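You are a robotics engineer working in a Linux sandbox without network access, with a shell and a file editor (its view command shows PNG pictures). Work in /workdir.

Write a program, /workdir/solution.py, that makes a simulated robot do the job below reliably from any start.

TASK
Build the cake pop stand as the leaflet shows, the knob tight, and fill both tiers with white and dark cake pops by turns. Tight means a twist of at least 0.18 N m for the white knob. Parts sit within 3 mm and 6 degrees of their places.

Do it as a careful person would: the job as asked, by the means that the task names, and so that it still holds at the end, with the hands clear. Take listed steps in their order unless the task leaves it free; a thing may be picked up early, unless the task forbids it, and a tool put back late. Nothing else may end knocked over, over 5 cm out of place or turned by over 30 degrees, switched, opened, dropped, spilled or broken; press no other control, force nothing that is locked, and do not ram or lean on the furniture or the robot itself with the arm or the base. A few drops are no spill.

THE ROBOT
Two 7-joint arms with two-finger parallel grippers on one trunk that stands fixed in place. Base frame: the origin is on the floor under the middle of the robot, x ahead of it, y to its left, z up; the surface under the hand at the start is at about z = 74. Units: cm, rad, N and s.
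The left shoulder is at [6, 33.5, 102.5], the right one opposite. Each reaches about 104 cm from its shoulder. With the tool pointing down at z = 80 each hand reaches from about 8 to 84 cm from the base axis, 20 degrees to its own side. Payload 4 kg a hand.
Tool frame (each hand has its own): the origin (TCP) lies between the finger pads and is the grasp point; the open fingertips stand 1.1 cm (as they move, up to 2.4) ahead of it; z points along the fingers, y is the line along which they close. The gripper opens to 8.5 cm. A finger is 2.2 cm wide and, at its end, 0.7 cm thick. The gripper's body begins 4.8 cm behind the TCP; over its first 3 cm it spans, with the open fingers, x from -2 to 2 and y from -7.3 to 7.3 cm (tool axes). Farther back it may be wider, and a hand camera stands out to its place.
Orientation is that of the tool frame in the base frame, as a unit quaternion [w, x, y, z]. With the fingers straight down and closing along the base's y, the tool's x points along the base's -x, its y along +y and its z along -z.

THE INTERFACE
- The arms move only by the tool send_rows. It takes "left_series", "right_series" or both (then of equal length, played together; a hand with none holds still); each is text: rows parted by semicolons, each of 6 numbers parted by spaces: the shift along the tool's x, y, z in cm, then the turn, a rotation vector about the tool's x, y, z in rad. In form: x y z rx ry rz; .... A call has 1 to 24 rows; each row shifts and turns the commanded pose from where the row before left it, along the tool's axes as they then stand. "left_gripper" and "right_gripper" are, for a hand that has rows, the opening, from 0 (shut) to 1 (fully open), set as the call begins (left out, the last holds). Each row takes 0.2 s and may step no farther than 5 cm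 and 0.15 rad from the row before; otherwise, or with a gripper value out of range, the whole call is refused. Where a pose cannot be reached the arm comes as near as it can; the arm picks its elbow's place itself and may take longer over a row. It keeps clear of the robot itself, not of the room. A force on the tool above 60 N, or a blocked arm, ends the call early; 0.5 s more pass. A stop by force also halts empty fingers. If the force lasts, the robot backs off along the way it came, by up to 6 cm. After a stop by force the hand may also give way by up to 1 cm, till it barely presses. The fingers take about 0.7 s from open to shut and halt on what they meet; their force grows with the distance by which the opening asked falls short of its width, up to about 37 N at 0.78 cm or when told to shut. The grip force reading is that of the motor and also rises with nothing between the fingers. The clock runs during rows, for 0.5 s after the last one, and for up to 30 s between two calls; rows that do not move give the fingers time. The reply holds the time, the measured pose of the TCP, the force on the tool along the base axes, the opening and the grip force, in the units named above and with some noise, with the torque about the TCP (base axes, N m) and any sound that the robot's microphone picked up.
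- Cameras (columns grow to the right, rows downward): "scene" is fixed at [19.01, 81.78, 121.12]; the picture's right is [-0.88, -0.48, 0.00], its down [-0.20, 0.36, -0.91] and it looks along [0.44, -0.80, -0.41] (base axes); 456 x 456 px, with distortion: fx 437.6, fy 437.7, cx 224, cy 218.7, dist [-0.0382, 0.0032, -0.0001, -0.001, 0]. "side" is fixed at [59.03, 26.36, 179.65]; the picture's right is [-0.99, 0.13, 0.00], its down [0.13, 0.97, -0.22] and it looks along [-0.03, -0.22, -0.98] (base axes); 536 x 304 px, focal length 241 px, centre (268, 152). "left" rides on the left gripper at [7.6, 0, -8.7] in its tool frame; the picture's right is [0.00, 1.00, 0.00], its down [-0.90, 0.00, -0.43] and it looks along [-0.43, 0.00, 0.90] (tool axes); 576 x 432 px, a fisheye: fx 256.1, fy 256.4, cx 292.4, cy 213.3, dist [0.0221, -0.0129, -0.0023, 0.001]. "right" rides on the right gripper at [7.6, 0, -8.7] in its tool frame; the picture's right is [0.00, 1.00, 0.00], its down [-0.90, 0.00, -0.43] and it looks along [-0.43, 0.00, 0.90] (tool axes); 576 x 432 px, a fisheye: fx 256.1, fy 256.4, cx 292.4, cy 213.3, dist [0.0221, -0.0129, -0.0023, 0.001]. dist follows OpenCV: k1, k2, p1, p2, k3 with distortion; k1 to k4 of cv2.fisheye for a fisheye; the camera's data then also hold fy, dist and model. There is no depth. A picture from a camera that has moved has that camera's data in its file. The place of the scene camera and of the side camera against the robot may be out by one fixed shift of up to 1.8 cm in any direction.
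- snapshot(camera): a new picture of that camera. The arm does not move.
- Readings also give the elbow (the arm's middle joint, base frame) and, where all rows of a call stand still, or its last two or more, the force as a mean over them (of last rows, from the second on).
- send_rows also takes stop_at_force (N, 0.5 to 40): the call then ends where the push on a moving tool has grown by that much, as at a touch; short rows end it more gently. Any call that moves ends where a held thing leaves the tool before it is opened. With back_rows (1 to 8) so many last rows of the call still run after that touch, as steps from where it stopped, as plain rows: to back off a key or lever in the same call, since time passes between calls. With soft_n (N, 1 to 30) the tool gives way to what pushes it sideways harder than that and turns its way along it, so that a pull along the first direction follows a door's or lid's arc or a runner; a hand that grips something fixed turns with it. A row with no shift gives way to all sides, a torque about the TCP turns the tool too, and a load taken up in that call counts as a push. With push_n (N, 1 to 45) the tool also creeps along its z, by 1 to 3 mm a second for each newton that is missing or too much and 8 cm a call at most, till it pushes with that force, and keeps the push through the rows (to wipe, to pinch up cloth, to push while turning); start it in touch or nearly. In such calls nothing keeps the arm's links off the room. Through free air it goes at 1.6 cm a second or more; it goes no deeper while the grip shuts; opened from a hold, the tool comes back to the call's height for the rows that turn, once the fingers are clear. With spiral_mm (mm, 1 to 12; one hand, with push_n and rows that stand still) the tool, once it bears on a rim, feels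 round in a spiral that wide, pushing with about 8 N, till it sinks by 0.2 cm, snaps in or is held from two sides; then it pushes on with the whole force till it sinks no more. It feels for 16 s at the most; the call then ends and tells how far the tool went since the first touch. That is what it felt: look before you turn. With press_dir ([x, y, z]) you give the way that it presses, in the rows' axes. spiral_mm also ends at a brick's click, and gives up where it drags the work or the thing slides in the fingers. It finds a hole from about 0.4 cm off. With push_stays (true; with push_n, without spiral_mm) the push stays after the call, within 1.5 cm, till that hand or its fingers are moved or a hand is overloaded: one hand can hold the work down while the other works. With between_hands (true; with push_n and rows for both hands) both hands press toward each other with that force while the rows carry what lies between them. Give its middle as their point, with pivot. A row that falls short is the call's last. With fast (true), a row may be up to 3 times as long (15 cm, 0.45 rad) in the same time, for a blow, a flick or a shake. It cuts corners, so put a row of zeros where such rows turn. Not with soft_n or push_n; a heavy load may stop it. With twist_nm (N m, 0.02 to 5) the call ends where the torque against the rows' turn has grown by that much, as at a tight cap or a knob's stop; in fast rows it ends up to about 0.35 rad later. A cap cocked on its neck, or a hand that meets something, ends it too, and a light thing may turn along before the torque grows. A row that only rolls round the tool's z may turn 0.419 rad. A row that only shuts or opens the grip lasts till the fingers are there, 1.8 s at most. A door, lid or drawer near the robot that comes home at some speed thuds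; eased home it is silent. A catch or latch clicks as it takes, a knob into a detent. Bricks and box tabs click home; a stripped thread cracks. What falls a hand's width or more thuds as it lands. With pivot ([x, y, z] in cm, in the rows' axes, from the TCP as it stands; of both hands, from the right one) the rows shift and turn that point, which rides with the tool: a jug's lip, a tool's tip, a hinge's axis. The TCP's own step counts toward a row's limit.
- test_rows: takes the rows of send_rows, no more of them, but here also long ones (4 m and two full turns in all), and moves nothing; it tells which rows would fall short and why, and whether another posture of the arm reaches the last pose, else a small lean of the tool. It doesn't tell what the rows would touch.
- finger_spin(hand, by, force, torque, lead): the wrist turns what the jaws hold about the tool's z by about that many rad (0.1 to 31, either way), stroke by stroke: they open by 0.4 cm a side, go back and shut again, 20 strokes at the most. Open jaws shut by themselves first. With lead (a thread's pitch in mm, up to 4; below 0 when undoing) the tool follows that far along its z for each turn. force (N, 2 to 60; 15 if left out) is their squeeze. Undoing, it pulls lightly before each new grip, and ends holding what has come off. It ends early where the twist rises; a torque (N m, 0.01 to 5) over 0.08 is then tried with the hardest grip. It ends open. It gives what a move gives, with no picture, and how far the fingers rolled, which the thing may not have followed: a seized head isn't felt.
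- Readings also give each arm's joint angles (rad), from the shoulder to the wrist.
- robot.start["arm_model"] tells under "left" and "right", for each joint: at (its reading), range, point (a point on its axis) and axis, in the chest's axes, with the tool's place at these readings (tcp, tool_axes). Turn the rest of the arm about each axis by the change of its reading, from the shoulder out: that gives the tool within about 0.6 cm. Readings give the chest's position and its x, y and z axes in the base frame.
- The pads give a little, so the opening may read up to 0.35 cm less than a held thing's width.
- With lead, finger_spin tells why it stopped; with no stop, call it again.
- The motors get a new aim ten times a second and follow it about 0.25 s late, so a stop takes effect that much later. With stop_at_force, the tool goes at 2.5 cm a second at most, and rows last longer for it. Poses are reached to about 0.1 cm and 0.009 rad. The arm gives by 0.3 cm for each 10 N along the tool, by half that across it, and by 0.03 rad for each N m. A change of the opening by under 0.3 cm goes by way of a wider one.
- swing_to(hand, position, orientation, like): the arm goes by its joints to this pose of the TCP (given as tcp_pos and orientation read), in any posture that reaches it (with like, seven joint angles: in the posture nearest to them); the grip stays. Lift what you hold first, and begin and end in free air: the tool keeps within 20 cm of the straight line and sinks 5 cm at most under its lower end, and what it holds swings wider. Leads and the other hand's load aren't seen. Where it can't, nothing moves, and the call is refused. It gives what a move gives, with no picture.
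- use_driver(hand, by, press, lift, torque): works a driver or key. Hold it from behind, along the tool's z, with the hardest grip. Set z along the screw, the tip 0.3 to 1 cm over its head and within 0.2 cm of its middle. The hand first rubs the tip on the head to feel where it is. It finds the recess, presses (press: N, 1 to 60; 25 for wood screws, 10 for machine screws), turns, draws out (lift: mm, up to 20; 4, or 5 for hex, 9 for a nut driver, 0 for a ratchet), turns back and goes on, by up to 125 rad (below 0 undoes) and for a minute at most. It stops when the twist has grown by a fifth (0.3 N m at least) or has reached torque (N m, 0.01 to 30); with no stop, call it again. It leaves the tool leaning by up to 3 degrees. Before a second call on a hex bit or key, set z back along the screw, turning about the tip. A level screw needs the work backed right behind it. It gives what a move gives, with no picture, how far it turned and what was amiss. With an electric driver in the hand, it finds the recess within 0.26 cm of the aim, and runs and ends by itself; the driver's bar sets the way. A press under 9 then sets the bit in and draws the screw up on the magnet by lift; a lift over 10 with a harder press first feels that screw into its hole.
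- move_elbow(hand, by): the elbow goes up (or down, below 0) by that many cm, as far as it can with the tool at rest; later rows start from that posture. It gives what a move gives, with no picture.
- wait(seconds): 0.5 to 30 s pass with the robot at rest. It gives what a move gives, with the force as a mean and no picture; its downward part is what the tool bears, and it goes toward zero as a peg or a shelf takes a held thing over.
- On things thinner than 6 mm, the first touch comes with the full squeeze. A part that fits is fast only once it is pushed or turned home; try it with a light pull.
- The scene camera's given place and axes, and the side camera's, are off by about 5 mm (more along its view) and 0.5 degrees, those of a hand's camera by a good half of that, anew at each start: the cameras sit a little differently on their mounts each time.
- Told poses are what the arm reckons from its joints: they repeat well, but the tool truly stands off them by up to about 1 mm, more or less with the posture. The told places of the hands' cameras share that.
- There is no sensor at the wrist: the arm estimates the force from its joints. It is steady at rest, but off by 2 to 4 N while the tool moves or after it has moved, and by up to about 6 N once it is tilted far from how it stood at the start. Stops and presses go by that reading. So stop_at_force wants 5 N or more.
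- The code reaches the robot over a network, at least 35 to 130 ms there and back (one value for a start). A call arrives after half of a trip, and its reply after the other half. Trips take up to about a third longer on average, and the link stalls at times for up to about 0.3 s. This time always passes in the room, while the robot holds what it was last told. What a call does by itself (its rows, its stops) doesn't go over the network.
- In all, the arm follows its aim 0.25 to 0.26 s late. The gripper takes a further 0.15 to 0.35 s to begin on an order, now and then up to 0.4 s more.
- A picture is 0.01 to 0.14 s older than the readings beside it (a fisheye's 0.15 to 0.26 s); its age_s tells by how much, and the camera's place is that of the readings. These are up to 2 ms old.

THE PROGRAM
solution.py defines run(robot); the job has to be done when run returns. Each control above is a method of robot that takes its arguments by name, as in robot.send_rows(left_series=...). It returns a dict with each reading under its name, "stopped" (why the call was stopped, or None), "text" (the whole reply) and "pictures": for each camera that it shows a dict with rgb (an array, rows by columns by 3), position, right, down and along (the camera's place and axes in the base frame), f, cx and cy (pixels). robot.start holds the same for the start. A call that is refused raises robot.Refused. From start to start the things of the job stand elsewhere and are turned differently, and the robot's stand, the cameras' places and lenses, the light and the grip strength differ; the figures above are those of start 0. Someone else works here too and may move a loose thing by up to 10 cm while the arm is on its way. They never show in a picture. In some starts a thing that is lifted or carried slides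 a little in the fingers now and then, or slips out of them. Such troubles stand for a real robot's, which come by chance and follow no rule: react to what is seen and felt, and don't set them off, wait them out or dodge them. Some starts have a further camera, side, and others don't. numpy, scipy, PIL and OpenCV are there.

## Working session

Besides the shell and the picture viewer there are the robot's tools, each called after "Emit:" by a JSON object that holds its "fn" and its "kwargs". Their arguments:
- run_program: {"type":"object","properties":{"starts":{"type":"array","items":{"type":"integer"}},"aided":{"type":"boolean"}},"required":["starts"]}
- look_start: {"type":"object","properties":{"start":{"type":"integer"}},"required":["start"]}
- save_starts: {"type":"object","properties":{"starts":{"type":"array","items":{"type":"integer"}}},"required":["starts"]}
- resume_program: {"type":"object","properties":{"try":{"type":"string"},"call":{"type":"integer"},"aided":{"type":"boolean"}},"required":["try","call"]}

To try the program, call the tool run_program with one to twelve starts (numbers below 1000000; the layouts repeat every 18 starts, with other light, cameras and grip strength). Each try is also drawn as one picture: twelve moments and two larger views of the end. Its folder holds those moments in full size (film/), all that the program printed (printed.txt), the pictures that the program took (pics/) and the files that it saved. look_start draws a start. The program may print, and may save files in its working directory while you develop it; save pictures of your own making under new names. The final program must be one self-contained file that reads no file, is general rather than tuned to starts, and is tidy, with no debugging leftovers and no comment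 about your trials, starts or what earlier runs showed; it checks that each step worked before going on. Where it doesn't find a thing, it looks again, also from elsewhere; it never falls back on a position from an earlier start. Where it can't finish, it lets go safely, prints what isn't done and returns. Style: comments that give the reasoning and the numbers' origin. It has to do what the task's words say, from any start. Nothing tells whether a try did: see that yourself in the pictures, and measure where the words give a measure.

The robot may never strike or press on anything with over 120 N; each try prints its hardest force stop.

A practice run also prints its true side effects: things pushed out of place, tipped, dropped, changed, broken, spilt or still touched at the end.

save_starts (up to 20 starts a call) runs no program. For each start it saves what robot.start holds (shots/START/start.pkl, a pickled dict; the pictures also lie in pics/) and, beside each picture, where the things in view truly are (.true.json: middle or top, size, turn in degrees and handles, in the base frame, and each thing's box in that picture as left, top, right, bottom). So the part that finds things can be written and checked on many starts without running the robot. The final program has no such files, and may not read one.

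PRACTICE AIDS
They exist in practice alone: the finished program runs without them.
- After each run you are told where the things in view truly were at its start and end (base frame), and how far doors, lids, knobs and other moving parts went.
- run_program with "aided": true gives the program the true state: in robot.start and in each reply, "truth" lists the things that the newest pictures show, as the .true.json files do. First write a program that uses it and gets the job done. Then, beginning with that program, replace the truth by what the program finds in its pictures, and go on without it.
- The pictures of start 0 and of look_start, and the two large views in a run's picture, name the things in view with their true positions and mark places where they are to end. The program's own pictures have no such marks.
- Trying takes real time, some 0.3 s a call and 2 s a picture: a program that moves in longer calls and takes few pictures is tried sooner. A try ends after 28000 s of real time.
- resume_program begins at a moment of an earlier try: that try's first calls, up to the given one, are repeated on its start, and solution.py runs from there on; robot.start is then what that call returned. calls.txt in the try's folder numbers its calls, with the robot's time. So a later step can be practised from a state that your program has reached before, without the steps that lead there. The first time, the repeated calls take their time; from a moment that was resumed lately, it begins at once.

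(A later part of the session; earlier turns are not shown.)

```bash
cd /workdir; ls; wc -l src/*.py; cat build.sh
```

```text
__pycache__
bak
build.sh
cmp.py
data.py
dev.py
ed.py
kin0.py
layouts.py
lib0.py
mont.py
mot0.py
pics
prof.py
runs
seq.sh
shots
solution.py
src
start0
summ.py
survey_script.py
t_a.py
t_all.py
t_cal.py
t_cal2.py
t_close.py
t_close2.py
t_dbg.py
t_fall.py
t_feat.py
t_find.py
t_find2.py
t_held.py
t_held2.py
t_hole.py
t_hole2.py
t_ins.py
t_k.py
t_knob.py
t_leaf.py
t_log.py
t_mock.py
t_mouth.py
t_plan.py
t_pops.py
t_r.py
t_seq.py
t_show.py
t_stat.py
t_sv.py
t_tip.py
t_tip2.py
t_tip3.py
t_tip4.py
t_txt.py
t_warn.py
t_why.py
t_wr.py
t_y.py
t_yaw.py
top.py
v
x_knob.py
x_survey.py
    80 src/a_base.py
    57 src/b_gripper.py
   245 src/c_view.py
   337 src/d_things.py
    74 src/dev_rec.py
    38 src/dev_zdrop.py
   117 src/e_world.py
   507 src/g_find.py
   221 src/h_arm.py
   402 src/i_plan.py
   671 src/j_job.py
  2749 total
#!/bin/bash
# usage: build.sh [extra files]  -> solution.py
cat src/[a-y]_*.py "$@" > solution.py; python3 -m py_compile solution.py
```

```bash
cd /workdir; cat src/i_plan.py
```

```text
# ------------------------------------------------------------------ planning

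# Ways to take a thing in ever tighter places: how far above the usual place the fingers stay
# (as a share of the grip's depth) and how far to the side of it, how much wider than the
# thing they open, and what that costs in safety.  The last suits straight walls alone.
STYLES = np.array([(0.0, 0.0, 1.8, 0.0), (0.27, 0.0, 1.8, 0.3), (0.27, 0.0, 0.8, 1.2), (0.27, 0.5, 0.9, 2.0),
                   (0.27, -0.5, 0.9, 2.0), (0.5, 0.0, 0.8, 2.2), (1.1, 0.0, 1.2, 4.0)])
HOVER = 6.0         # from here the camera checks a thing before the fingers go round it
RELAY_COST = 3.0    # of setting a thing down on the way, to take it anew


class Holds:
    """Ways for a thing to sit in the fingers: its origin and its frame in the tool's axes.

    The fingers close on `width`, `depth` behind their tips and `along` the thing's axis.
    The axis is pitched from the tool's z toward the camera, and yawed toward a finger.
    With by_corner, depth tells how far the pads' leading corner passes the axis.
    """

    def __init__(self, width, depth, alongs, pitches, yaws=(0,), by_corner=False):
        along, pitch, yaw = np.array(list(itertools.product(alongs, np.radians(pitches), np.radians(yaws)))).T
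        aims = np.column_stack([np.cos(yaw) * np.sin(pitch), np.sin(yaw), np.cos(yaw) * np.cos(pitch)])
        self.width, self.depth, self.frames = width, depth, shortest_turn(UP, aims)
        onward = unit(UP - aims * aims[:, 2:]) if by_corner else UP
        corner = PAD_HALF_WIDTH * np.clip(onward * [1.5, 0, 0], -1, 1)
        self.origins = fingertip(width) * UP + corner - depth * onward - along[:, None] * aims
        self.costs = np.minimum(pitch ** 2 * np.where(pitch < 0, 1.5, 1), 2.5) + 2 * yaw ** 2

    @classmethod
    def of(cls, arm):
        """The one hold that an arm has."""
        holds = cls(arm.width, 0, [0], [0])
        holds.origins, holds.frames = arm.held.origin[None], arm.held.frame[None]
        return holds

    def poses(self, thing, count):
        """The tool's poses for each hold, in `count` even steps round the thing's axis."""
        spins = turn(np.multiply.outer(np.arange(count) * TAU / count, UP))
        axes = thing.frame @ spins @ np.swapaxes(self.frames, 1, 2)[:, None]
        return Pose(thing.origin - np.einsum('hsij,hj->hsi', axes, self.origins), axes)


PITCHES = (0, 15, 30, 45, 60, -15, -30, -45, -60)
# The hub is only 2 cm high and the collar 1.2 cm.  A stick that is pitched away from the
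# camera by 15 to 60 degrees hides behind its ball; one that lies is 82 degrees from plumb.
HOLDS = {'column': Holds(3.0, 1.1, [1.2], PITCHES), 'tier': Holds(2.8, 1.1, [0.6], PITCHES),
         'collar': Holds(2.2, 0.5, [0.4], PITCHES), 'knob': Holds(2.9, 1.1, [1.3], PITCHES)}
# A toppled part is taken aslant, so that the hand leans the other way once the part stands.
# The pads stay 0.45 cm clear of what it lies on.
TOPPLED_HOLDS = {kind: Holds(2 * PARTS[kind][0], PARTS[kind][0] - 0.45, [along],
                             (15, 30, 37, 45, 52, 60, 75, 90, 110, 135, -15, -30, -45, -52, -60, -90, -135), by_corner=True)
                 for kind, along in (('column', 1.6), ('collar', 0.4), ('knob', 1.0))}
HOLDS['white'] = HOLDS['dark'] = Holds(
    2 * BALL_RADIUS, 1.1, [0], (0, 15, 30, 42, 54, 66, 82, 100, -10, -66, -82, -100, -115, -130),
    (0, 20, -20, 40, -40, 55, -55))
# Where there is no room for the fingers beside its ball, a pop is fetched out by its stick.
STICK_HOLDS = Holds(2 * STICK_RADIUS, 0.7, [3.2, 4.5, 6.5], (67, 82, 97, 112, -67, -82, -97, -112, -127))


def unease(poses, boxes, obstacles):
    """The cost of coming near things: slight at 1 cm, and infinite within what the cameras may err by."""
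    if not len(poses):
        return np.zeros(0)
    gaps = gripper_gaps(poses, boxes, obstacles)
    return np.where(gaps < 0.12, np.inf, 4 * np.exp(-abs(gaps) / 0.3)).sum(1)


def jaws(width, spare):
    """All that the fingers sweep as they shut on a thing."""
    tip = fingertip(width)
    swept = [[-PAD_HALF_WIDTH, -(width + spare) / 2, tip - 3.75], [PAD_HALF_WIDTH, (width + spare) / 2, tip]]
    return np.concatenate([gripper_boxes(width + spare), [swept]])


class Bulk:
    """What of a thing the fingers have to keep off: the tier's disc, and a pop's stick or its ball."""

    def __init__(self, thing, holds):
        self.thing = thing
        if holds is STICK_HOLDS:
            self.spheres = beads(thing.origin, BALL_RADIUS)
        elif thing.is_pop:
            self.spheres = beads(thing.at(np.geomspace(1.7, STICK_LENGTH, 16)), STICK_RADIUS)
        else:
            self.spheres = beads([])

    def gap(self, points):
        if self.thing.kind != 'tier':
            return np.full(points.shape[:-1], np.inf)
        start, *size = self.thing.cylinders()[1]
        return cylinder_gap(points, self.thing.at(start), self.thing.axis, *size)

    def beads(self):
        return self.spheres


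def rise_of(thing, world):
    """How far a thing has to move straight up or down to be free of its place."""
    hole = world.hole_of(thing)
    if hole:
        return hole.depth + 1.8
    return ROD_TOP + 1.4 - thing.end[2] if world.on_rod(thing) else 2.5


def view_gaps(poses, tips, obstacles):
    """How near anything comes to the camera's line of sight to the tip of a pop that the hand holds plumb."""
    line = tips + np.arange(2, 16)[:, None, None] * unit(poses.camera - tips)
    gaps = [thing.gap(line) for thing in obstacles if isinstance(thing, Thing)]
    gaps.append(norm(line - tips - STICK_LENGTH * UP) - BALL_RADIUS)
    gaps.append(box_gaps(poses.to_tool(line.swapaxes(0, 1)), finger_boxes(2 * BALL_RADIUS)).T)
    return np.min(gaps, (0, 1))


def as_let_go(thing):
    """A thing that is to lie is let go level and 0.2 cm over the table, which leaves room for the fingers."""
    return thing if thing.upright else Thing(thing.kind, thing.origin + 0.2 * UP, thing.axis * [1, 1, 0])


class Stances:
    """For each arm and hold, the best pose in which to take a thing where it is, or to leave it there.

    `drop` is how far it may fall as it is let go, because the fingers meet the table first.
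    """

    def __init__(self, world, arms, thing, holds, taking, without=(), drop=0.0):
        self.arms, self.thing, self.holds, self.rise = arms, thing, holds, rise_of(thing, world)
        self.obstacles, self.hole = world.obstacles(thing, *without), world.hole_of(thing)
        poses = holds.poses(thing if taking else as_let_go(thing), 4 if thing.kind == 'tier' and not taking else 24)
        poses = poses.shifted(drop * UP)
        stops = poses, poses.backed(HOVER if taking else 4.0), poses.shifted(self.rise * UP)
        costs = np.array([np.max([arm.strain(stop) for stop in stops], 0) for arm in arms])
        # Beyond 70 degrees of lean the forearm, which isn't modelled, would come too low.
        lean = angle_between(poses.ahead, -UP)
        costs += np.where(lean > np.radians(70), np.inf, 0.5 * lean ** 2)
        if thing.kind == 'knob' and world.on_rod(thing):
            # To be spun it has to sit along the tool's axis, with the last joint in the middle of
            # its range, and the other hand has to be able to hold the foot.
            costs += [np.where(lean > 0.25, np.inf, arm.posture(poses)[3] ** 2 + pressing_pose(world, arm.other)[1])
                      for arm in arms]
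        alive = np.isfinite(costs).any(0)
        crowding, self.styles = np.full(alive.shape, np.inf), np.zeros(alive.shape, int)
        crowding[alive], self.styles[alive] = (self.taking if taking else self.leaving)(poses[alive])
        costs += crowding
        self.poses, self.spins, self.costs = poses, costs.argmin(-1), costs.min(-1)

    def taking(self, poses):
        thing, width = self.thing, self.holds.width
        best, styles = np.full(len(poses), np.inf), np.zeros(len(poses), int)
        for style, (_, _, spare, extra) in enumerate(STYLES[:-1] if thing.is_pop or thing.toppled else STYLES):
            styled = self.styled(poses, style)
            cost = np.where(best > extra + 0.5, extra, np.inf)
            # Most poses fail at the table, which is quick to test.
            for boxes, obstacles in ((jaws(width, spare), self.obstacles[:1]), (jaws(width, spare), self.obstacles[1:]),
                                     (gripper_boxes(width), [Bulk(thing, self.holds)])):
                alive = np.isfinite(cost)
                cost[alive] += unease(styled[alive], boxes, obstacles)
            styles[cost < best], best = style, np.minimum(best, cost)
        return self.with_way_in(best, poses), styles

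    def leaving(self, poses):
        costs = unease(poses, gripper_boxes(self.holds.width + RELEASE), self.obstacles)
        if self.hole and len(poses):
            # The camera should see the stick meet its hole.
            costs += 4 * ramp(view_gaps(poses.shifted(self.hole.depth * UP), self.hole.mouth, self.obstacles), 0.9, 0.2)
        return self.with_way_in(costs, poses), 0

    def with_way_in(self, costs, poses):
        """The costs, raised where the way in or out is tighter than the place itself."""
        for passing in (poses.backed(3.0), poses.backed(HOVER), *(poses.shifted(s * self.rise * UP) for s in (0.5, 1))):
            alive = np.isfinite(costs)
            costs[alive] = np.maximum(costs[alive], unease(passing[alive], gripper_boxes(self.holds.width), self.obstacles))
        return costs

    def styled(self, poses, style):
        higher, aside = STYLES[style, :2]
        return poses.shifted(higher * self.holds.depth * UP + aside * poses.axes[..., 0])

    def pose(self, arm, hold):
        """The pose, and how much wider than the thing the fingers open."""
        index = hold, self.spins[arm, hold]
        return self.styled(self.poses[index], self.styles[index]), STYLES[self.styles[index], 2]


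class Move:
    """The best way to take a thing from one place to another in one hold."""

    def __init__(self, source, target):
        costs = source.costs + target.costs + source.holds.costs
        arm, hold = np.unravel_index(costs.argmin(), costs.shape)
        self.arm, self.cost, self.thing, self.goal = source.arms[arm], costs.min(), source.thing, target.thing
        self.width, (self.pose, self.spare) = source.holds.width, source.pose(arm, hold)
        self.dbg = source.holds.frames[hold][:, 2], source.styles[hold, source.spins[arm, hold]]


def standing_in(hole, colour):
    return Thing(colour, hole.ball)


def free_spots(world, thing):
    """Three places on the table, with room round them and near the robot; the best comes first."""
    spots = np.array(list(itertools.product(range(42, 76, 2), range(-44, 50, 2), [TABLE + 1.0])))
    free = np.minimum.reduce([other.gap(spots) for other in world.obstacles(thing)[1:]])
    merit = np.minimum(free - 10, 0) - 0.03 * norm(spots - thing.origin) - 0.08 * abs(spots[:, 0] - 55)
    chosen = []
    for spot in spots[np.argsort(-merit)]:
        if len(chosen) < 3 and all(norm(spot - other) > 15 for other in chosen):
            chosen.append(spot)
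    return chosen


def rests(world, thing):
    """Where a thing could wait to be taken anew: on the table, or in the block."""
    others = world.obstacles(thing)[1:]
    places = []
    for spot in free_spots(world, thing):
        if not thing.is_pop:
            places.append(Thing(thing.kind, at_height(spot, TABLE + thing.length)))
        # A part that lies the wrong way round, or stands on its head, is turned by way of its side.
        if thing.is_pop or thing.toppled:
            slope = (BALL_RADIUS - STICK_RADIUS) / STICK_LENGTH * thing.is_pop
            places += [Thing(thing.kind, at_height(spot, TABLE + thing.radius) - 2 * way, way - slope * UP)
                       for way in heading(np.radians([-100, -50, 0, 50, 100]))]
    places = [place for place in places if min(other.gap(place.beads()[:, :3]).min() for other in others) > 2]
    spare_holes = [hole for hole in world.holes() if not hole.colour and not world.pop_in(hole)]
    return places + [standing_in(hole, thing.kind) for hole in spare_holes if thing.is_pop]


def relay(world, arms, source, target):
    """The first move of the best way by a rest, and the cost of both moves."""
    thing, best = source.thing, (None, np.inf)
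    places = rests(world, thing)
    by_stick = [Stances(world, arms, thing, STICK_HOLDS, True)] if thing.is_pop else []
    for place in places:
        again = None
        for start in [source] + by_stick * (not world.hole_of(place)):
            if np.min(start.costs + start.holds.costs) + RELAY_COST > best[1]:
                continue
            first = Move(start, Stances(world, arms, place, start.holds, False, [thing]))
            if first.cost + RELAY_COST < best[1]:
                again = again or Stances(world, arms, place, source.holds, True, [thing])
                then = Move(again, target).cost if target else np.min(again.costs + again.holds.costs)
                # A rest from which the goal is still out of reach is better than no move at all.
                best = min(best, (first, first.cost + RELAY_COST + min(then, 30)), key=lambda pair: pair[1])
    return best


def stand_up(world, arms, part):
    """The first move of the best way to stand a toppled part on the table, or None."""
    # The collar is lower than the pads are wide, and can't tip from a short drop.
    holds, drop = TOPPLED_HOLDS[part.kind], 1.0 if part.kind == 'collar' else 0.0
    source = Stances(world, arms, part, holds, True)
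    targets = [Stances(world, arms, place, holds, False, [part], drop * place.upright) for place in rests(world, part)]
    best, least = None, np.inf
    for target in targets:
        move = Move(source, target)
        cost = move.cost
        if target.thing.toppled and cost + RELAY_COST < least:
            again = Stances(world, arms, target.thing, holds, True, [part])
            cost += RELAY_COST + min((Move(again, other).cost for other in targets if other.thing.upright), default=np.inf)
        elif target.thing.toppled:
            continue
        if cost < least:
            best, least = move, cost
    return best


def plan(world, arms, things, goal):
    """The next move toward getting one of the things to the goal, or None."""
    if things[0].toppled:
        return stand_up(world, arms, things[0])
    holds = HOLDS[goal.kind]
    target = Stances(world, arms, goal, holds, False, [thing for thing in things if not thing.is_pop])
    if not np.isfinite(target.costs.min()):
        return None
    sources = [Stances(world, arms, thing, holds, True) for thing in things]
    moves = [Move(source, target) for source in sources]
    # Pops that lie about fit few holes directly, so they go first where they do.
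    best = min(moves, key=lambda move: move.cost + RELAY_COST * bool(world.hole_of(move.thing)))
    if best.cost < 7:
        return best
    options = [(move, move.cost) for move in moves] + [relay(world, arms, source, target) for source in sources]
    best, cost = min(options, key=lambda pair: pair[1])
    return best if np.isfinite(cost) else None


class Sweep:
    """The room that a hand takes as it spins the knob, with 2.5 cm to spare: its pads, its links and its camera."""
    STEPS = ((SEATS['knob'], 3.7), (SEATS['knob'] + 5.5, 7.3), (SEATS['knob'] + 10.5, 11.0))

    def __init__(self, foot):
        self.foot = foot

    def gap(self, points):
        return np.minimum.reduce([cylinder_gap(points, self.foot.centre(z), UP, radius, 20) for z, radius in self.STEPS]) - 2.5

    def beads(self):
        return np.vstack([rim(self.foot.centre(z), UP, radius) for z, radius in self.STEPS]) + [0, 0, 0, 2.5]


def pressing_pose(world, arm):
    """Where a shut hand can hold the foot down while the other spins the knob, and the cost of that."""
    # From its own side, so that the forearms stay apart.
    veer, lean, spin = np.radians(list(itertools.product(range(-90, 91, 15), (25, 35, 45, 55), range(0, 360, 15)))).T
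    outward = heading(arm.sign * np.radians(105) + veer)
    axes = leaning(np.cross(UP, outward) * lean[:, None], spin)
    # 7.6 cm out is clear of the tier, and far enough in that the push doesn't tip the foot.
    poses = Pose(world.foot.centre(FOOT_TOP) + 7.6 * outward - fingertip(0) * axes[..., 2], axes)
    lowest = poses.to_room(np.vstack([box_corners(box) for box in finger_boxes(0.0)]))[..., 2].min(1)
    poses = poses.shifted((FOOT_TOP - lowest)[:, None] * UP)
    # The pads' flat end bears better than a corner.
    costs = arm.strain(poses) + arm.strain(poses.backed(HOVER)) + veer ** 2 + 2 * abs(axes[:, 2, 1]) + 4 * (lean - 0.7) ** 2
    knobs = [thing for thing in world.things if thing.kind == 'knob']
    for passing in (poses, poses.backed(HOVER)):
        for obstacles in ([Sweep(world.foot)], world.obstacles(world.foot, *knobs)):
            alive = np.isfinite(costs)
            costs[alive] += unease(passing[alive], gripper_boxes(0.0), obstacles)
    return poses[costs.argmin()], costs.min()


class OtherHand:
    """The hand that isn't moving, as an obstacle."""

    def __init__(self, arm):
        self.pose, self.boxes = arm.pose, gripper_boxes(arm.opening)

    def gap(self, points):
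        local = (points - self.pose.tcp) @ self.pose.axes
        return box_gaps(local, self.boxes)

    def beads(self):
        return beads(self.pose.to_room(np.vstack([box_edges(box, 4.0) for box in self.boxes[-5:]])))


class Clutter:
    """The layer over the table in which someone may have moved things."""

    def gap(self, points):
        return points[..., 2] - (CUP_TOP - 1.5)

    def beads(self):
        return beads([])


def route(arm, goal, obstacles):
    """Legs of a free path to a pose: up, across and down, no higher than need be."""
    boxes = gripper_boxes(arm.opening)

    def gaps(*legs):
        return np.min([gripper_gaps(arm.within_reach(leg), boxes, obstacles, arm.held).min(0) for leg in legs], 0)

    # The way out and the way in may be as tight as the ends are, and want 1 cm to spare where they can have it.
    ends = gaps(arm.pose[None], goal[None])

    def lack(*legs):
        return max(np.max(np.minimum(ends, 1.0) - 0.1 - gaps(*legs)), 0)

    def from_under(pose):
        """A leaning hand may have to back out from under something before it can rise."""
        best, least = pose, lack(glide(pose, pose.shifted(14 * UP)))
        for backed in (pose.backed(distance) for distance in (2, 4, 7)):
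            shortfall = lack(glide(pose, backed), glide(backed, backed.shifted(14 * UP))) if least else 0
            if shortfall < least - 0.05:
                best, least = backed, shortfall
        return best

    def excess(legs):
        return max(arm.shares(arm.within_reach(leg)).max() for leg in legs) - most_share

    def ways(height):
        """Straight across; or plumb, which keeps the wrist from flipping through straight and from its limit."""
        def lifted(pose, most=np.inf):
            return pose.shifted(np.clip(height - pose.tcp[2], 0, most) * UP)

        yield lifted(start), lifted(end)
        yield lifted(start, 12), lifted(start).plumb(), lifted(end).plumb(), lifted(end, 12)

    def crossing(a, b):
        # The wrist has to turn the way that keeps its last joint in range.
        return min((glide(a, b, turns) for turns in (0, 1, -1)), key=lambda leg: abs(np.unwrap(arm.posture(leg)[3])).max())

    start, end = from_under(arm.pose), from_under(goal)
    most_share = max(1.1, arm.shares(arm.pose).max(), arm.shares(goal).max())
    options = []
    for height in np.arange(min(start.tcp[2], end.tcp[2], 112), 114, 2.5):
        for stops in ways(height):
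            up, over, down = glide(start, stops[0]), list(map(crossing, stops, stops[1:])), glide(stops[-1], end)
            # The quick way across wants 2.5 cm to spare.
            spare, hard = gaps(*over).min(), np.clip(excess([up, *over, down]), 0, 1)
            if not arm.held and norm((end.tcp - start.tcp)[:2]) > 8:
                spare = min(spare, max(min(gripper_gaps(leg, boxes, [Clutter()]).min() for leg in over), 2.0))
            options.append((max(lack(up, down), 0.2 * (2.5 - spare)) + 0.4 * hard,
                            [glide(arm.pose, start), up, *over, down, glide(end, goal)]))
            if not hard:
                break
        if options[-1][0] <= 0:
            break
    legs = min(options, key=lambda option: option[0])[1]
    if np.any(gaps(*legs) < np.minimum(ends - 0.15, 0.1)):
        raise Trouble(f'there is no free way for the {arm.side} hand')
    return [arm.within_reach(leg) for leg in legs if leg[0].misses(leg[-1], 0.02, 0.002) or len(leg) > 2]
```

```bash
cd /workdir; cat src/j_job.py | sed -n 1,345p
```

```text
# ------------------------------------------------------------------ the job

# Where each hand looks from, as x, y to its own side, z and forward lean.  With a lean of
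# CAMERA_TILT the camera looks straight down.  All are above the finished stand.
LOOKOUTS = [(42, 38, 100, 0), (42, 12, 100, 0), (71, 12, 97, CAMERA_TILT), (71, 38, 97, CAMERA_TILT),
            (49, 38, 97, CAMERA_TILT), (49, 12, 97, CAMERA_TILT)]
# While something is missing or can't be got at, it looks again from these shifts in x and y.
DETOURS = [(0, 0), (3, 9), (-3, -11)]
TOUCH = 9.0             # N; the force reading is off by up to 4 N while the tool moves
KNOB_OPENING = 4.7      # 0.9 cm to spare on each side of the knob
THREAD_PITCH = 1.25     # mm, that of an M8 rod
KNOB_ENTRY = 0.38       # the knob goes this far onto the rod before the threads meet
FIRST_WIND = 2.35       # rad: what the wrist can turn in one go from the middle of its range
TIGHT = 0.25            # N m: the 0.18 asked for, and twice the error of a mean of twelve readings
HARDEST_GRIP = 32.0     # N; the pads slip at 0.01 N m for each N, and from 0.45 N m on the held foot turns too
# Where a stick tries for its hole, in cm along the camera's view and across it.  It finds
# the hole from 0.25 cm off, and a picture errs most along the view.
PECKS = [(0, 0), (0.4, 0), (-0.4, 0), (0.2, 0.35), (0.2, -0.35), (-0.2, 0.35), (-0.2, -0.35),
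         (0.8, 0), (-0.8, 0), (0.6, 0.35), (0.6, -0.35), (-0.6, 0.35), (-0.6, -0.35), (0, 0.7), (0, -0.7)]
MOST_MOVES = 70         # the job takes 14, and one more for each thing that has to be taken anew
MOST_TROUBLES = 14
MOST_MISHAPS = 3        # with one thing in hand; then it is put down, to be taken anew


class Job:
    def __init__(self, robot):
        self.robot, self.world = robot, World()
        self.arms = [Arm(robot, side) for side in ('left', 'right')]
        self.arms[0].other, self.arms[1].other = self.arms[::-1]
        self.calibrated = False
        self.surveyed = False       # nothing has been touched since the last survey
        self.doubt = True           # it has to look round before the next move
        self.detour = 0             # how many surveys in a row have shown no move to make
        self.troubles = 0
        self.mishaps = 0            # troubles with the thing that is now in hand
        self.twist = 0.0            # N m that the knob was felt to bear
        self.tier_slack = 0.045     # rad by which the tier may stand askew; each try to turn it adds a little

    def holder(self):
        return next((arm for arm in self.arms if arm.held), None)

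    # -------------------------------------------------------------- getting about

    def go(self, arm, pose):
        arm.aim = pose
        legs = route(arm, pose, self.world.obstacles() + [OtherHand(arm.other)])
        # Every third pose makes a row, and a repeated one keeps the arm from cutting the corner.
        arm.follow([leg[i] for leg in legs for i in [*range(3, len(leg), 3), -1, -1]][:-1])
        if legs and arm.pose.misses(legs[-1][-1], 0.5, 0.04):
            raise Trouble(f'the {arm.side} arm fell short')

    def go_home(self, arm):
        if arm.pose.misses(arm.home, 1.0, 0.1):
            try:
                self.go(arm, arm.home)
            except Trouble:
                # A swing sinks by up to 5 cm, so it begins that far above the finished stand.
                height = max(arm.home.tcp[2] + arm.overhang / 2, arm.pose.tcp[2])
                arm.feel(arm.within_reach(Pose(at_height(arm.pose.tcp, height), arm.pose.axes)), 20, 2.0)
        if arm.pose.misses(arm.home, 1.0, 0.1) or abs(arm.joints - EASY_JOINTS).max() > 1.5:
            arm.swing_home()

    # -------------------------------------------------------------- looking

    def lookout(self, arm, x, y, z, lean):
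        self.go(arm, arm.within_reach(Pose([x, y, z + arm.overhang], leaning([0, -lean, 0], np.pi))))
        view = arm.look()
        if arm.held:
            hide_thing(view, arm.load)
        return view

    def calibrate(self, arm, views):
        """The pads at two openings tell where the camera sits on the hand."""
        self.go(arm, Pose([49, 25 * arm.sign, 97], arm.pose.axes))
        arm.grip(3.0)
        arm.mount = fit_mount([views[0], views[-1], arm.look()]).values
        for view in views:
            view.set_mount(arm.mount)

    def look_round(self):
        views, foot, (ahead, aside) = [], self.world.foot, DETOURS[self.detour]
        for arm in sorted(self.arms, key=lambda arm: not arm.pose.misses(arm.home, 1.0, 0.1)):
            self.go_home(arm.other)
            self.go_home(arm)
            if not arm.held:
                arm.grip(OPEN)
            places = [(x + ahead, (y + aside) * arm.sign, z, lean) for x, y, z, lean in LOOKOUTS]
            if 'knob' in self.world.built:
                # The pops on the stand hide each other, except from nearly straight above.
                places += [(foot.middle[0] - CAMERA_PLACE[0] + dx, foot.middle[1] + 4 * arm.sign, 104, 0) for dx in (4, -4)]
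            own = [self.lookout(arm, *place) for place in places]
            if not self.calibrated:
                self.calibrate(arm, own)
            views += own
        self.calibrated = True
        return views

    def note(self, part):
        """A part that has been seen counts as built if it sits on the rod as the leaflet shows."""
        world = self.world
        done = world.on_rod(part) and part.kind != 'knob'
        if done and part.kind == 'tier':
            askew = wrap(bearing(part.spoke) - world.foot.yaw - world.tier_turn, TAU / 4)
            print('   askew %.1f' % np.degrees(askew))
            done, self.tier_slack = abs(askew) < self.tier_slack, self.tier_slack + 0.012
            world.tier_turn += askew * done
        if done:
            world.built.append(part.kind)
        else:
            world.things.append(part)

    def survey(self):
        """Finds everything anew."""
        views, world = self.look_round(), self.world
        foot, block, leaflet = find_wood(views)
        if not foot:
            self.detour = (self.detour + 1) % len(DETOURS)
            raise Trouble('the foot is not in sight')
        planted = [(hole.owner, hole.index) for hole in world.holes() if world.filled(hole)] if world.foot else []
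        # The foot looks the same every 60 degrees, but the colours of its holes don't.
        yaw = world.foot.yaw + wrap(foot.yaw - world.foot.yaw, TAU / 6) if world.foot else foot.yaw
        world.foot, world.block, world.leaflet = Foot(*foot.middle[:2], yaw), block, leaflet or world.leaflet
        world.tray, world.cup, world.things = find_tray(views), find_cup(views) or world.cup, []
        in_hand = [arm.held.kind for arm in self.arms if arm.held]
        loose = [kind for kind in PARTS if kind not in world.built + in_hand]
        for kind in sorted(loose, key=lambda kind: kind != 'tier'):
            part = find_tier(views, world) if kind == 'tier' else find_part(kind, views, world)
            if kind == world.next_part():
                # A part that slipped out of the fingers may have gone down the rod by itself.
                part = find_on_rod(kind, views, world) or part
            if part:
                self.note(part)
        if 'tier' in world.built:
            face = world.foot.centre(TIER_TOP)
            hole = hole_pattern_yaw(near_views(views, face), face, TIER_HOLE_RING, 4)
            world.tier_turn += wrap(hole - world.foot.yaw - world.tier_turn, TAU / 4)
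        world.things += find_pops(views, world)
        hidden = [standing_in(hole, hole.colour) for hole in world.holes()
                  if (hole.owner, hole.index) in planted and not world.pop_in(hole)]
        print('   hidden', [(pop.origin, still_stands(pop, views)) for pop in hidden])
        world.things += [pop for pop in hidden if still_stands(pop, views)]
        print('   survey', world.foot.values.round(2), '%.0f' % np.degrees(world.tier_turn), world.built, ' '.join(t.kind[:3] + ('' if not world.hole_of(t) else ':' + world.hole_of(t).owner[0]) for t in world.things))
        self.surveyed = True

    def look_at_load(self, arm):
        """A picture in which the held thing has been measured and then masked."""
        view = arm.look()
        load = sight_held(arm, view)
        if not load:
            kind = arm.held.kind
            if arm.opening < 1:     # a stick is too thin for the opening to tell whether it is there
                arm.held = None
            raise Trouble(f'the {NAMES[kind]} does not show in the fingers')
        arm.load = load.is_pop and arm.width > 1 and sight_stick(load, view, self.world) or load
        hide_thing(view, arm.load)
        return view

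    def sight_foot(self, view):
        foot = sight_slab(self.world.foot, view, self.world)
        if not foot:
            raise Trouble('the foot is not where it was')
        self.world.foot = foot

    # -------------------------------------------------------------- taking

    def reach(self, move):
        """Puts the open fingers round a thing; returns it as last seen, or None if the move has to be planned anew."""
        arm, world, thing, pose = move.arm, self.world, move.thing, move.pose
        if arm.opening < move.width + move.spare:
            self.go(arm, pose.backed(HOVER))
            arm.grip(move.width + move.spare)
        else:
            arm.grip(move.width + move.spare)
            self.go(arm, pose.backed(HOVER))
        self.surveyed = False
        for distance in (1.5, 0.0):
            seen = resight(thing, arm.look(), world)
            if not seen or angle_between(seen.axis, thing.axis) > 0.2:
                arm.follow([pose.backed(HOVER)], 1.0)
                if not seen:
                    raise Trouble(f'the {NAMES[thing.kind]} is not where it was')
                world.things[world.things.index(move.thing)] = seen
                return None
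            rotation = turn(UP * wrap(bearing(seen.axis) - bearing(thing.axis)) * (not thing.upright))
            pose, thing = Pose(seen.origin + rotation @ (pose.tcp - thing.origin), rotation @ pose.axes), seen
            arm.follow([pose.backed(4.5 if distance else 1.5)], 1.0)
            if arm.feel(pose.backed(distance), TOUCH):
                arm.follow([pose.backed(HOVER)], 1.0)
                raise Trouble(f'the fingers met something on the way to the {NAMES[thing.kind]}')
        return thing

    def take(self, move):
        """Tells whether the thing is in hand."""
        arm, world = move.arm, self.world
        self.go_home(arm.other)
        thing = self.reach(move)
        if not thing:
            return False
        arm.grip(0.0)
        print('   opening', arm.opening)
        # The pads give by up to 0.35 cm.
        if not -0.45 < arm.opening - move.width < 0.3:
            closed = arm.opening
            arm.grip(move.width + move.spare)
            arm.follow([arm.pose.backed(4.0)], 1.0)
            raise Trouble(f'the fingers closed to {closed:.1f} cm on the {NAMES[thing.kind]}')
        rise = rise_of(thing, world)
        world.things.remove(move.thing)
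        # The fingers have centred it.
        gripped = thing.at((arm.pose.tcp - thing.origin) @ thing.axis * (move.width < 1))
        sideways = arm.pose.axes[:, 1]
        arm.load, arm.width = thing.moved(np.eye(3), sideways * ((arm.pose.tcp - gripped) @ sideways)), move.width
        self.mishaps = 0
        if not world.on_rod(thing):
            arm.follow([arm.pose.shifted(rise * UP)], 0.8)
        return True

    # -------------------------------------------------------------- putting

    def stances(self, arm, goal):
        """Ways to leave the held thing at the goal.  If the fingers touch the table first, it falls the rest."""
        on_table = not (self.world.hole_of(goal) or self.world.on_rod(goal))
        for drop in (0.0, 0.6, 1.2) if on_table else (0.0,):
            stances = Stances(self.world, [arm], goal, Holds.of(arm), False, drop=drop)
            stances.costs += 5 * drop
            if np.isfinite(stances.costs.min()):
                break
        return stances

    def stance(self, arm, goal):
        """The best pose in which to leave the held thing at the goal."""
        stances = self.stances(arm, goal)
        if not np.isfinite(stances.costs.min()):
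            raise Trouble(f'the {NAMES[goal.kind]} does not fit its place as it is held')
        return stances.pose(0, 0)[0]

    def bring(self, arm, goal):
        """To just above the goal; returns a picture from there in which the held thing has been measured."""
        for _ in range(3):
            self.go(arm, self.stance(arm, goal).shifted(rise_of(goal, self.world) * UP))
            before, view = arm.load, self.look_at_load(arm)
            if angle_between(before.axis, arm.load.axis) < 0.12 and norm(before.origin - arm.load.origin) < 0.5:
                return view
        raise Trouble(f'the {NAMES[goal.kind]} keeps shifting in the fingers')

    def sink(self, arm, floor, slack):
        """Straight down, to `slack` past the floor at most; returns how far above the floor the held thing ends."""
        drop = arm.load.end[2] - floor + slack
        touched = arm.feel(arm.pose.shifted(-drop * UP), TOUCH, max(drop / 20, 0.2))
        print('   sink %.2f' % (arm.load.end[2] - floor), touched, arm.force)
        return arm.load.end[2] - floor

    def release(self, arm, thing):
        """Lets go, backs off and looks whether the thing has stayed."""
        arm.let_go(arm.width + RELEASE)
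        arm.follow([arm.pose.backed(4.0)], 1.0)
        seen = resight(thing, arm.look(), self.world)
        if not seen:
            raise Trouble(f'the {NAMES[thing.kind]} did not stay where it was put')
        return seen

    def lay(self, arm, goal):
        """The held thing onto the table.  It comes down slowly from high enough for a stick that hangs."""
        self.go(arm, self.stance(arm, goal).shifted(STICK_LENGTH * UP))
        arm.load = sight_held(arm, arm.look()) or arm.load
        place = arm.aimed(as_let_go(goal))
        if not arm.feel(place.shifted(1.5 * UP), TOUCH, 0.5):
            arm.feel(place, TOUCH, 0.25)
        self.world.things.append(self.release(arm, goal))

    def sight_mouth(self, arm, hole):
        """Measures the held stick and a hole; returns the hole's mouth.

        The stick would hide the hole, so its tip goes beside it.  Seen in one picture and so
        close together, the two share the camera's errors.  What remains is the tip's distance
        from the camera, and that is known too once the tip touches the wood.
        """
        world, sides = self.world, heading(np.arange(12) * TAU / 12)
        poses, obstacles = arm.tip_at(hole.mouth).shifted(1.15 * sides), world.obstacles()
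        room = gripper_gaps(poses.shifted(0.5 * UP), gripper_boxes(arm.opening), obstacles, arm.held).min(1)
        in_view = view_gaps(poses, hole.mouth + 1.15 * sides, obstacles)
        nearer = sides @ unit((arm.pose.camera - arm.load.end) * [1, 1, 0])
        off_the_wood = world.room(hole.mouth + 1.8 * sides - 0.3 * UP) > 0
        costs = 3 * off_the_wood + np.maximum(2 * nearer, -0.4 * nearer) - 3 * np.minimum(room, 0.5) - np.minimum(in_view, 1)
        beside = poses[costs.argmin()]
        arm.follow([beside.shifted(1.8 * UP)], 0.6)
        touched = arm.feel(beside.shifted(0.9 * UP), TOUCH) or arm.feel(beside.shifted(-1.4 * UP), 7, 0.12)
        view = self.look_at_load(arm)
        sight, sunk = arm.load.end - view.position, hole.mouth[2] - arm.load.end[2]
        print('   touch', touched, (sight * sunk / sight[2]).round(2))
        if touched:
            arm.load = arm.load.moved(np.eye(3), sight * sunk / sight[2])
        arm.follow([arm.pose.shifted((0.6 if touched else 2.2) * UP)], 0.5)
        mouth = sight_hole(hole, view)
        return hole.mouth if mouth is None else mouth

    def peck(self, arm, mouth, depth, pecks):
        """Lowers the stick at a hole's mouth, and then round it; tells whether it has gone home."""
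        onward = unit((arm.load.end - arm.pose.camera) * [1, 1, 0])
        poses = arm.tip_at(mouth + 0.5 * UP).shifted(np.array(pecks) @ [onward, np.cross(UP, onward)])
        room = gripper_gaps(poses, gripper_boxes(arm.opening), self.world.obstacles()).min(1)
        for pose in poses[room > min(room[0], 0.2) - 0.1]:
            arm.follow([pose], 0.5)
            short = self.sink(arm, mouth[2] - depth, 0.9)
            if 0.45 < short < depth - 0.6:
                # It is in the hole, and what stopped it was friction.
                short = self.sink(arm, mouth[2] - depth, 0.9)
            if abs(short) < 0.55:
                return True
            arm.follow([arm.pose.shifted((depth - short + 0.5) * UP)], 0.6)
            if abs(short - depth) > 0.6:
                break       # it met neither the wood nor the hole's bottom, so it isn't held as thought
        return False

    def plant(self, arm, hole):
        """The held pop into a hole."""
        world, kind = self.world, arm.held.kind
        view = self.bring(arm, standing_in(hole, kind))
        if hole.colour:
            self.sight_foot(view)
        else:
            world.block = sight_slab(world.block, view, world) or world.block
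        hole = next(other for other in world.holes() if (other.owner, other.index) == (hole.owner, hole.index))
        for count in (3, 7, len(PECKS)):
            if self.peck(arm, self.sight_mouth(arm, hole), hole.depth, PECKS[:count]):
                world.things.append(self.release(arm, standing_in(hole, kind)))
                return
        arm.follow([arm.pose.shifted(1.5 * UP)], 0.6)
        self.mishaps = MOST_MISHAPS
        raise Trouble(f'the stick does not go into the hole in the {hole.owner}')

    def onto_rod(self, arm, entry):
        """The held part over the rod's tip, by `entry` cm if nothing stops it."""
        kind = arm.held.kind

        def at_depth(depth):
            return arm.aimed(self.world.seat(kind).moved(np.eye(3), (ROD_TOP - depth - SEATS[kind]) * UP))

        self.sight_foot(self.bring(arm, self.world.seat(kind)))
        arm.follow([at_depth(-0.8)], 0.5)
        self.sight_foot(self.look_at_load(arm))
        arm.follow([at_depth(-0.4)], 0.5)
        touched = arm.feel(at_depth(entry + 0.1), TOUCH, 0.2)
```

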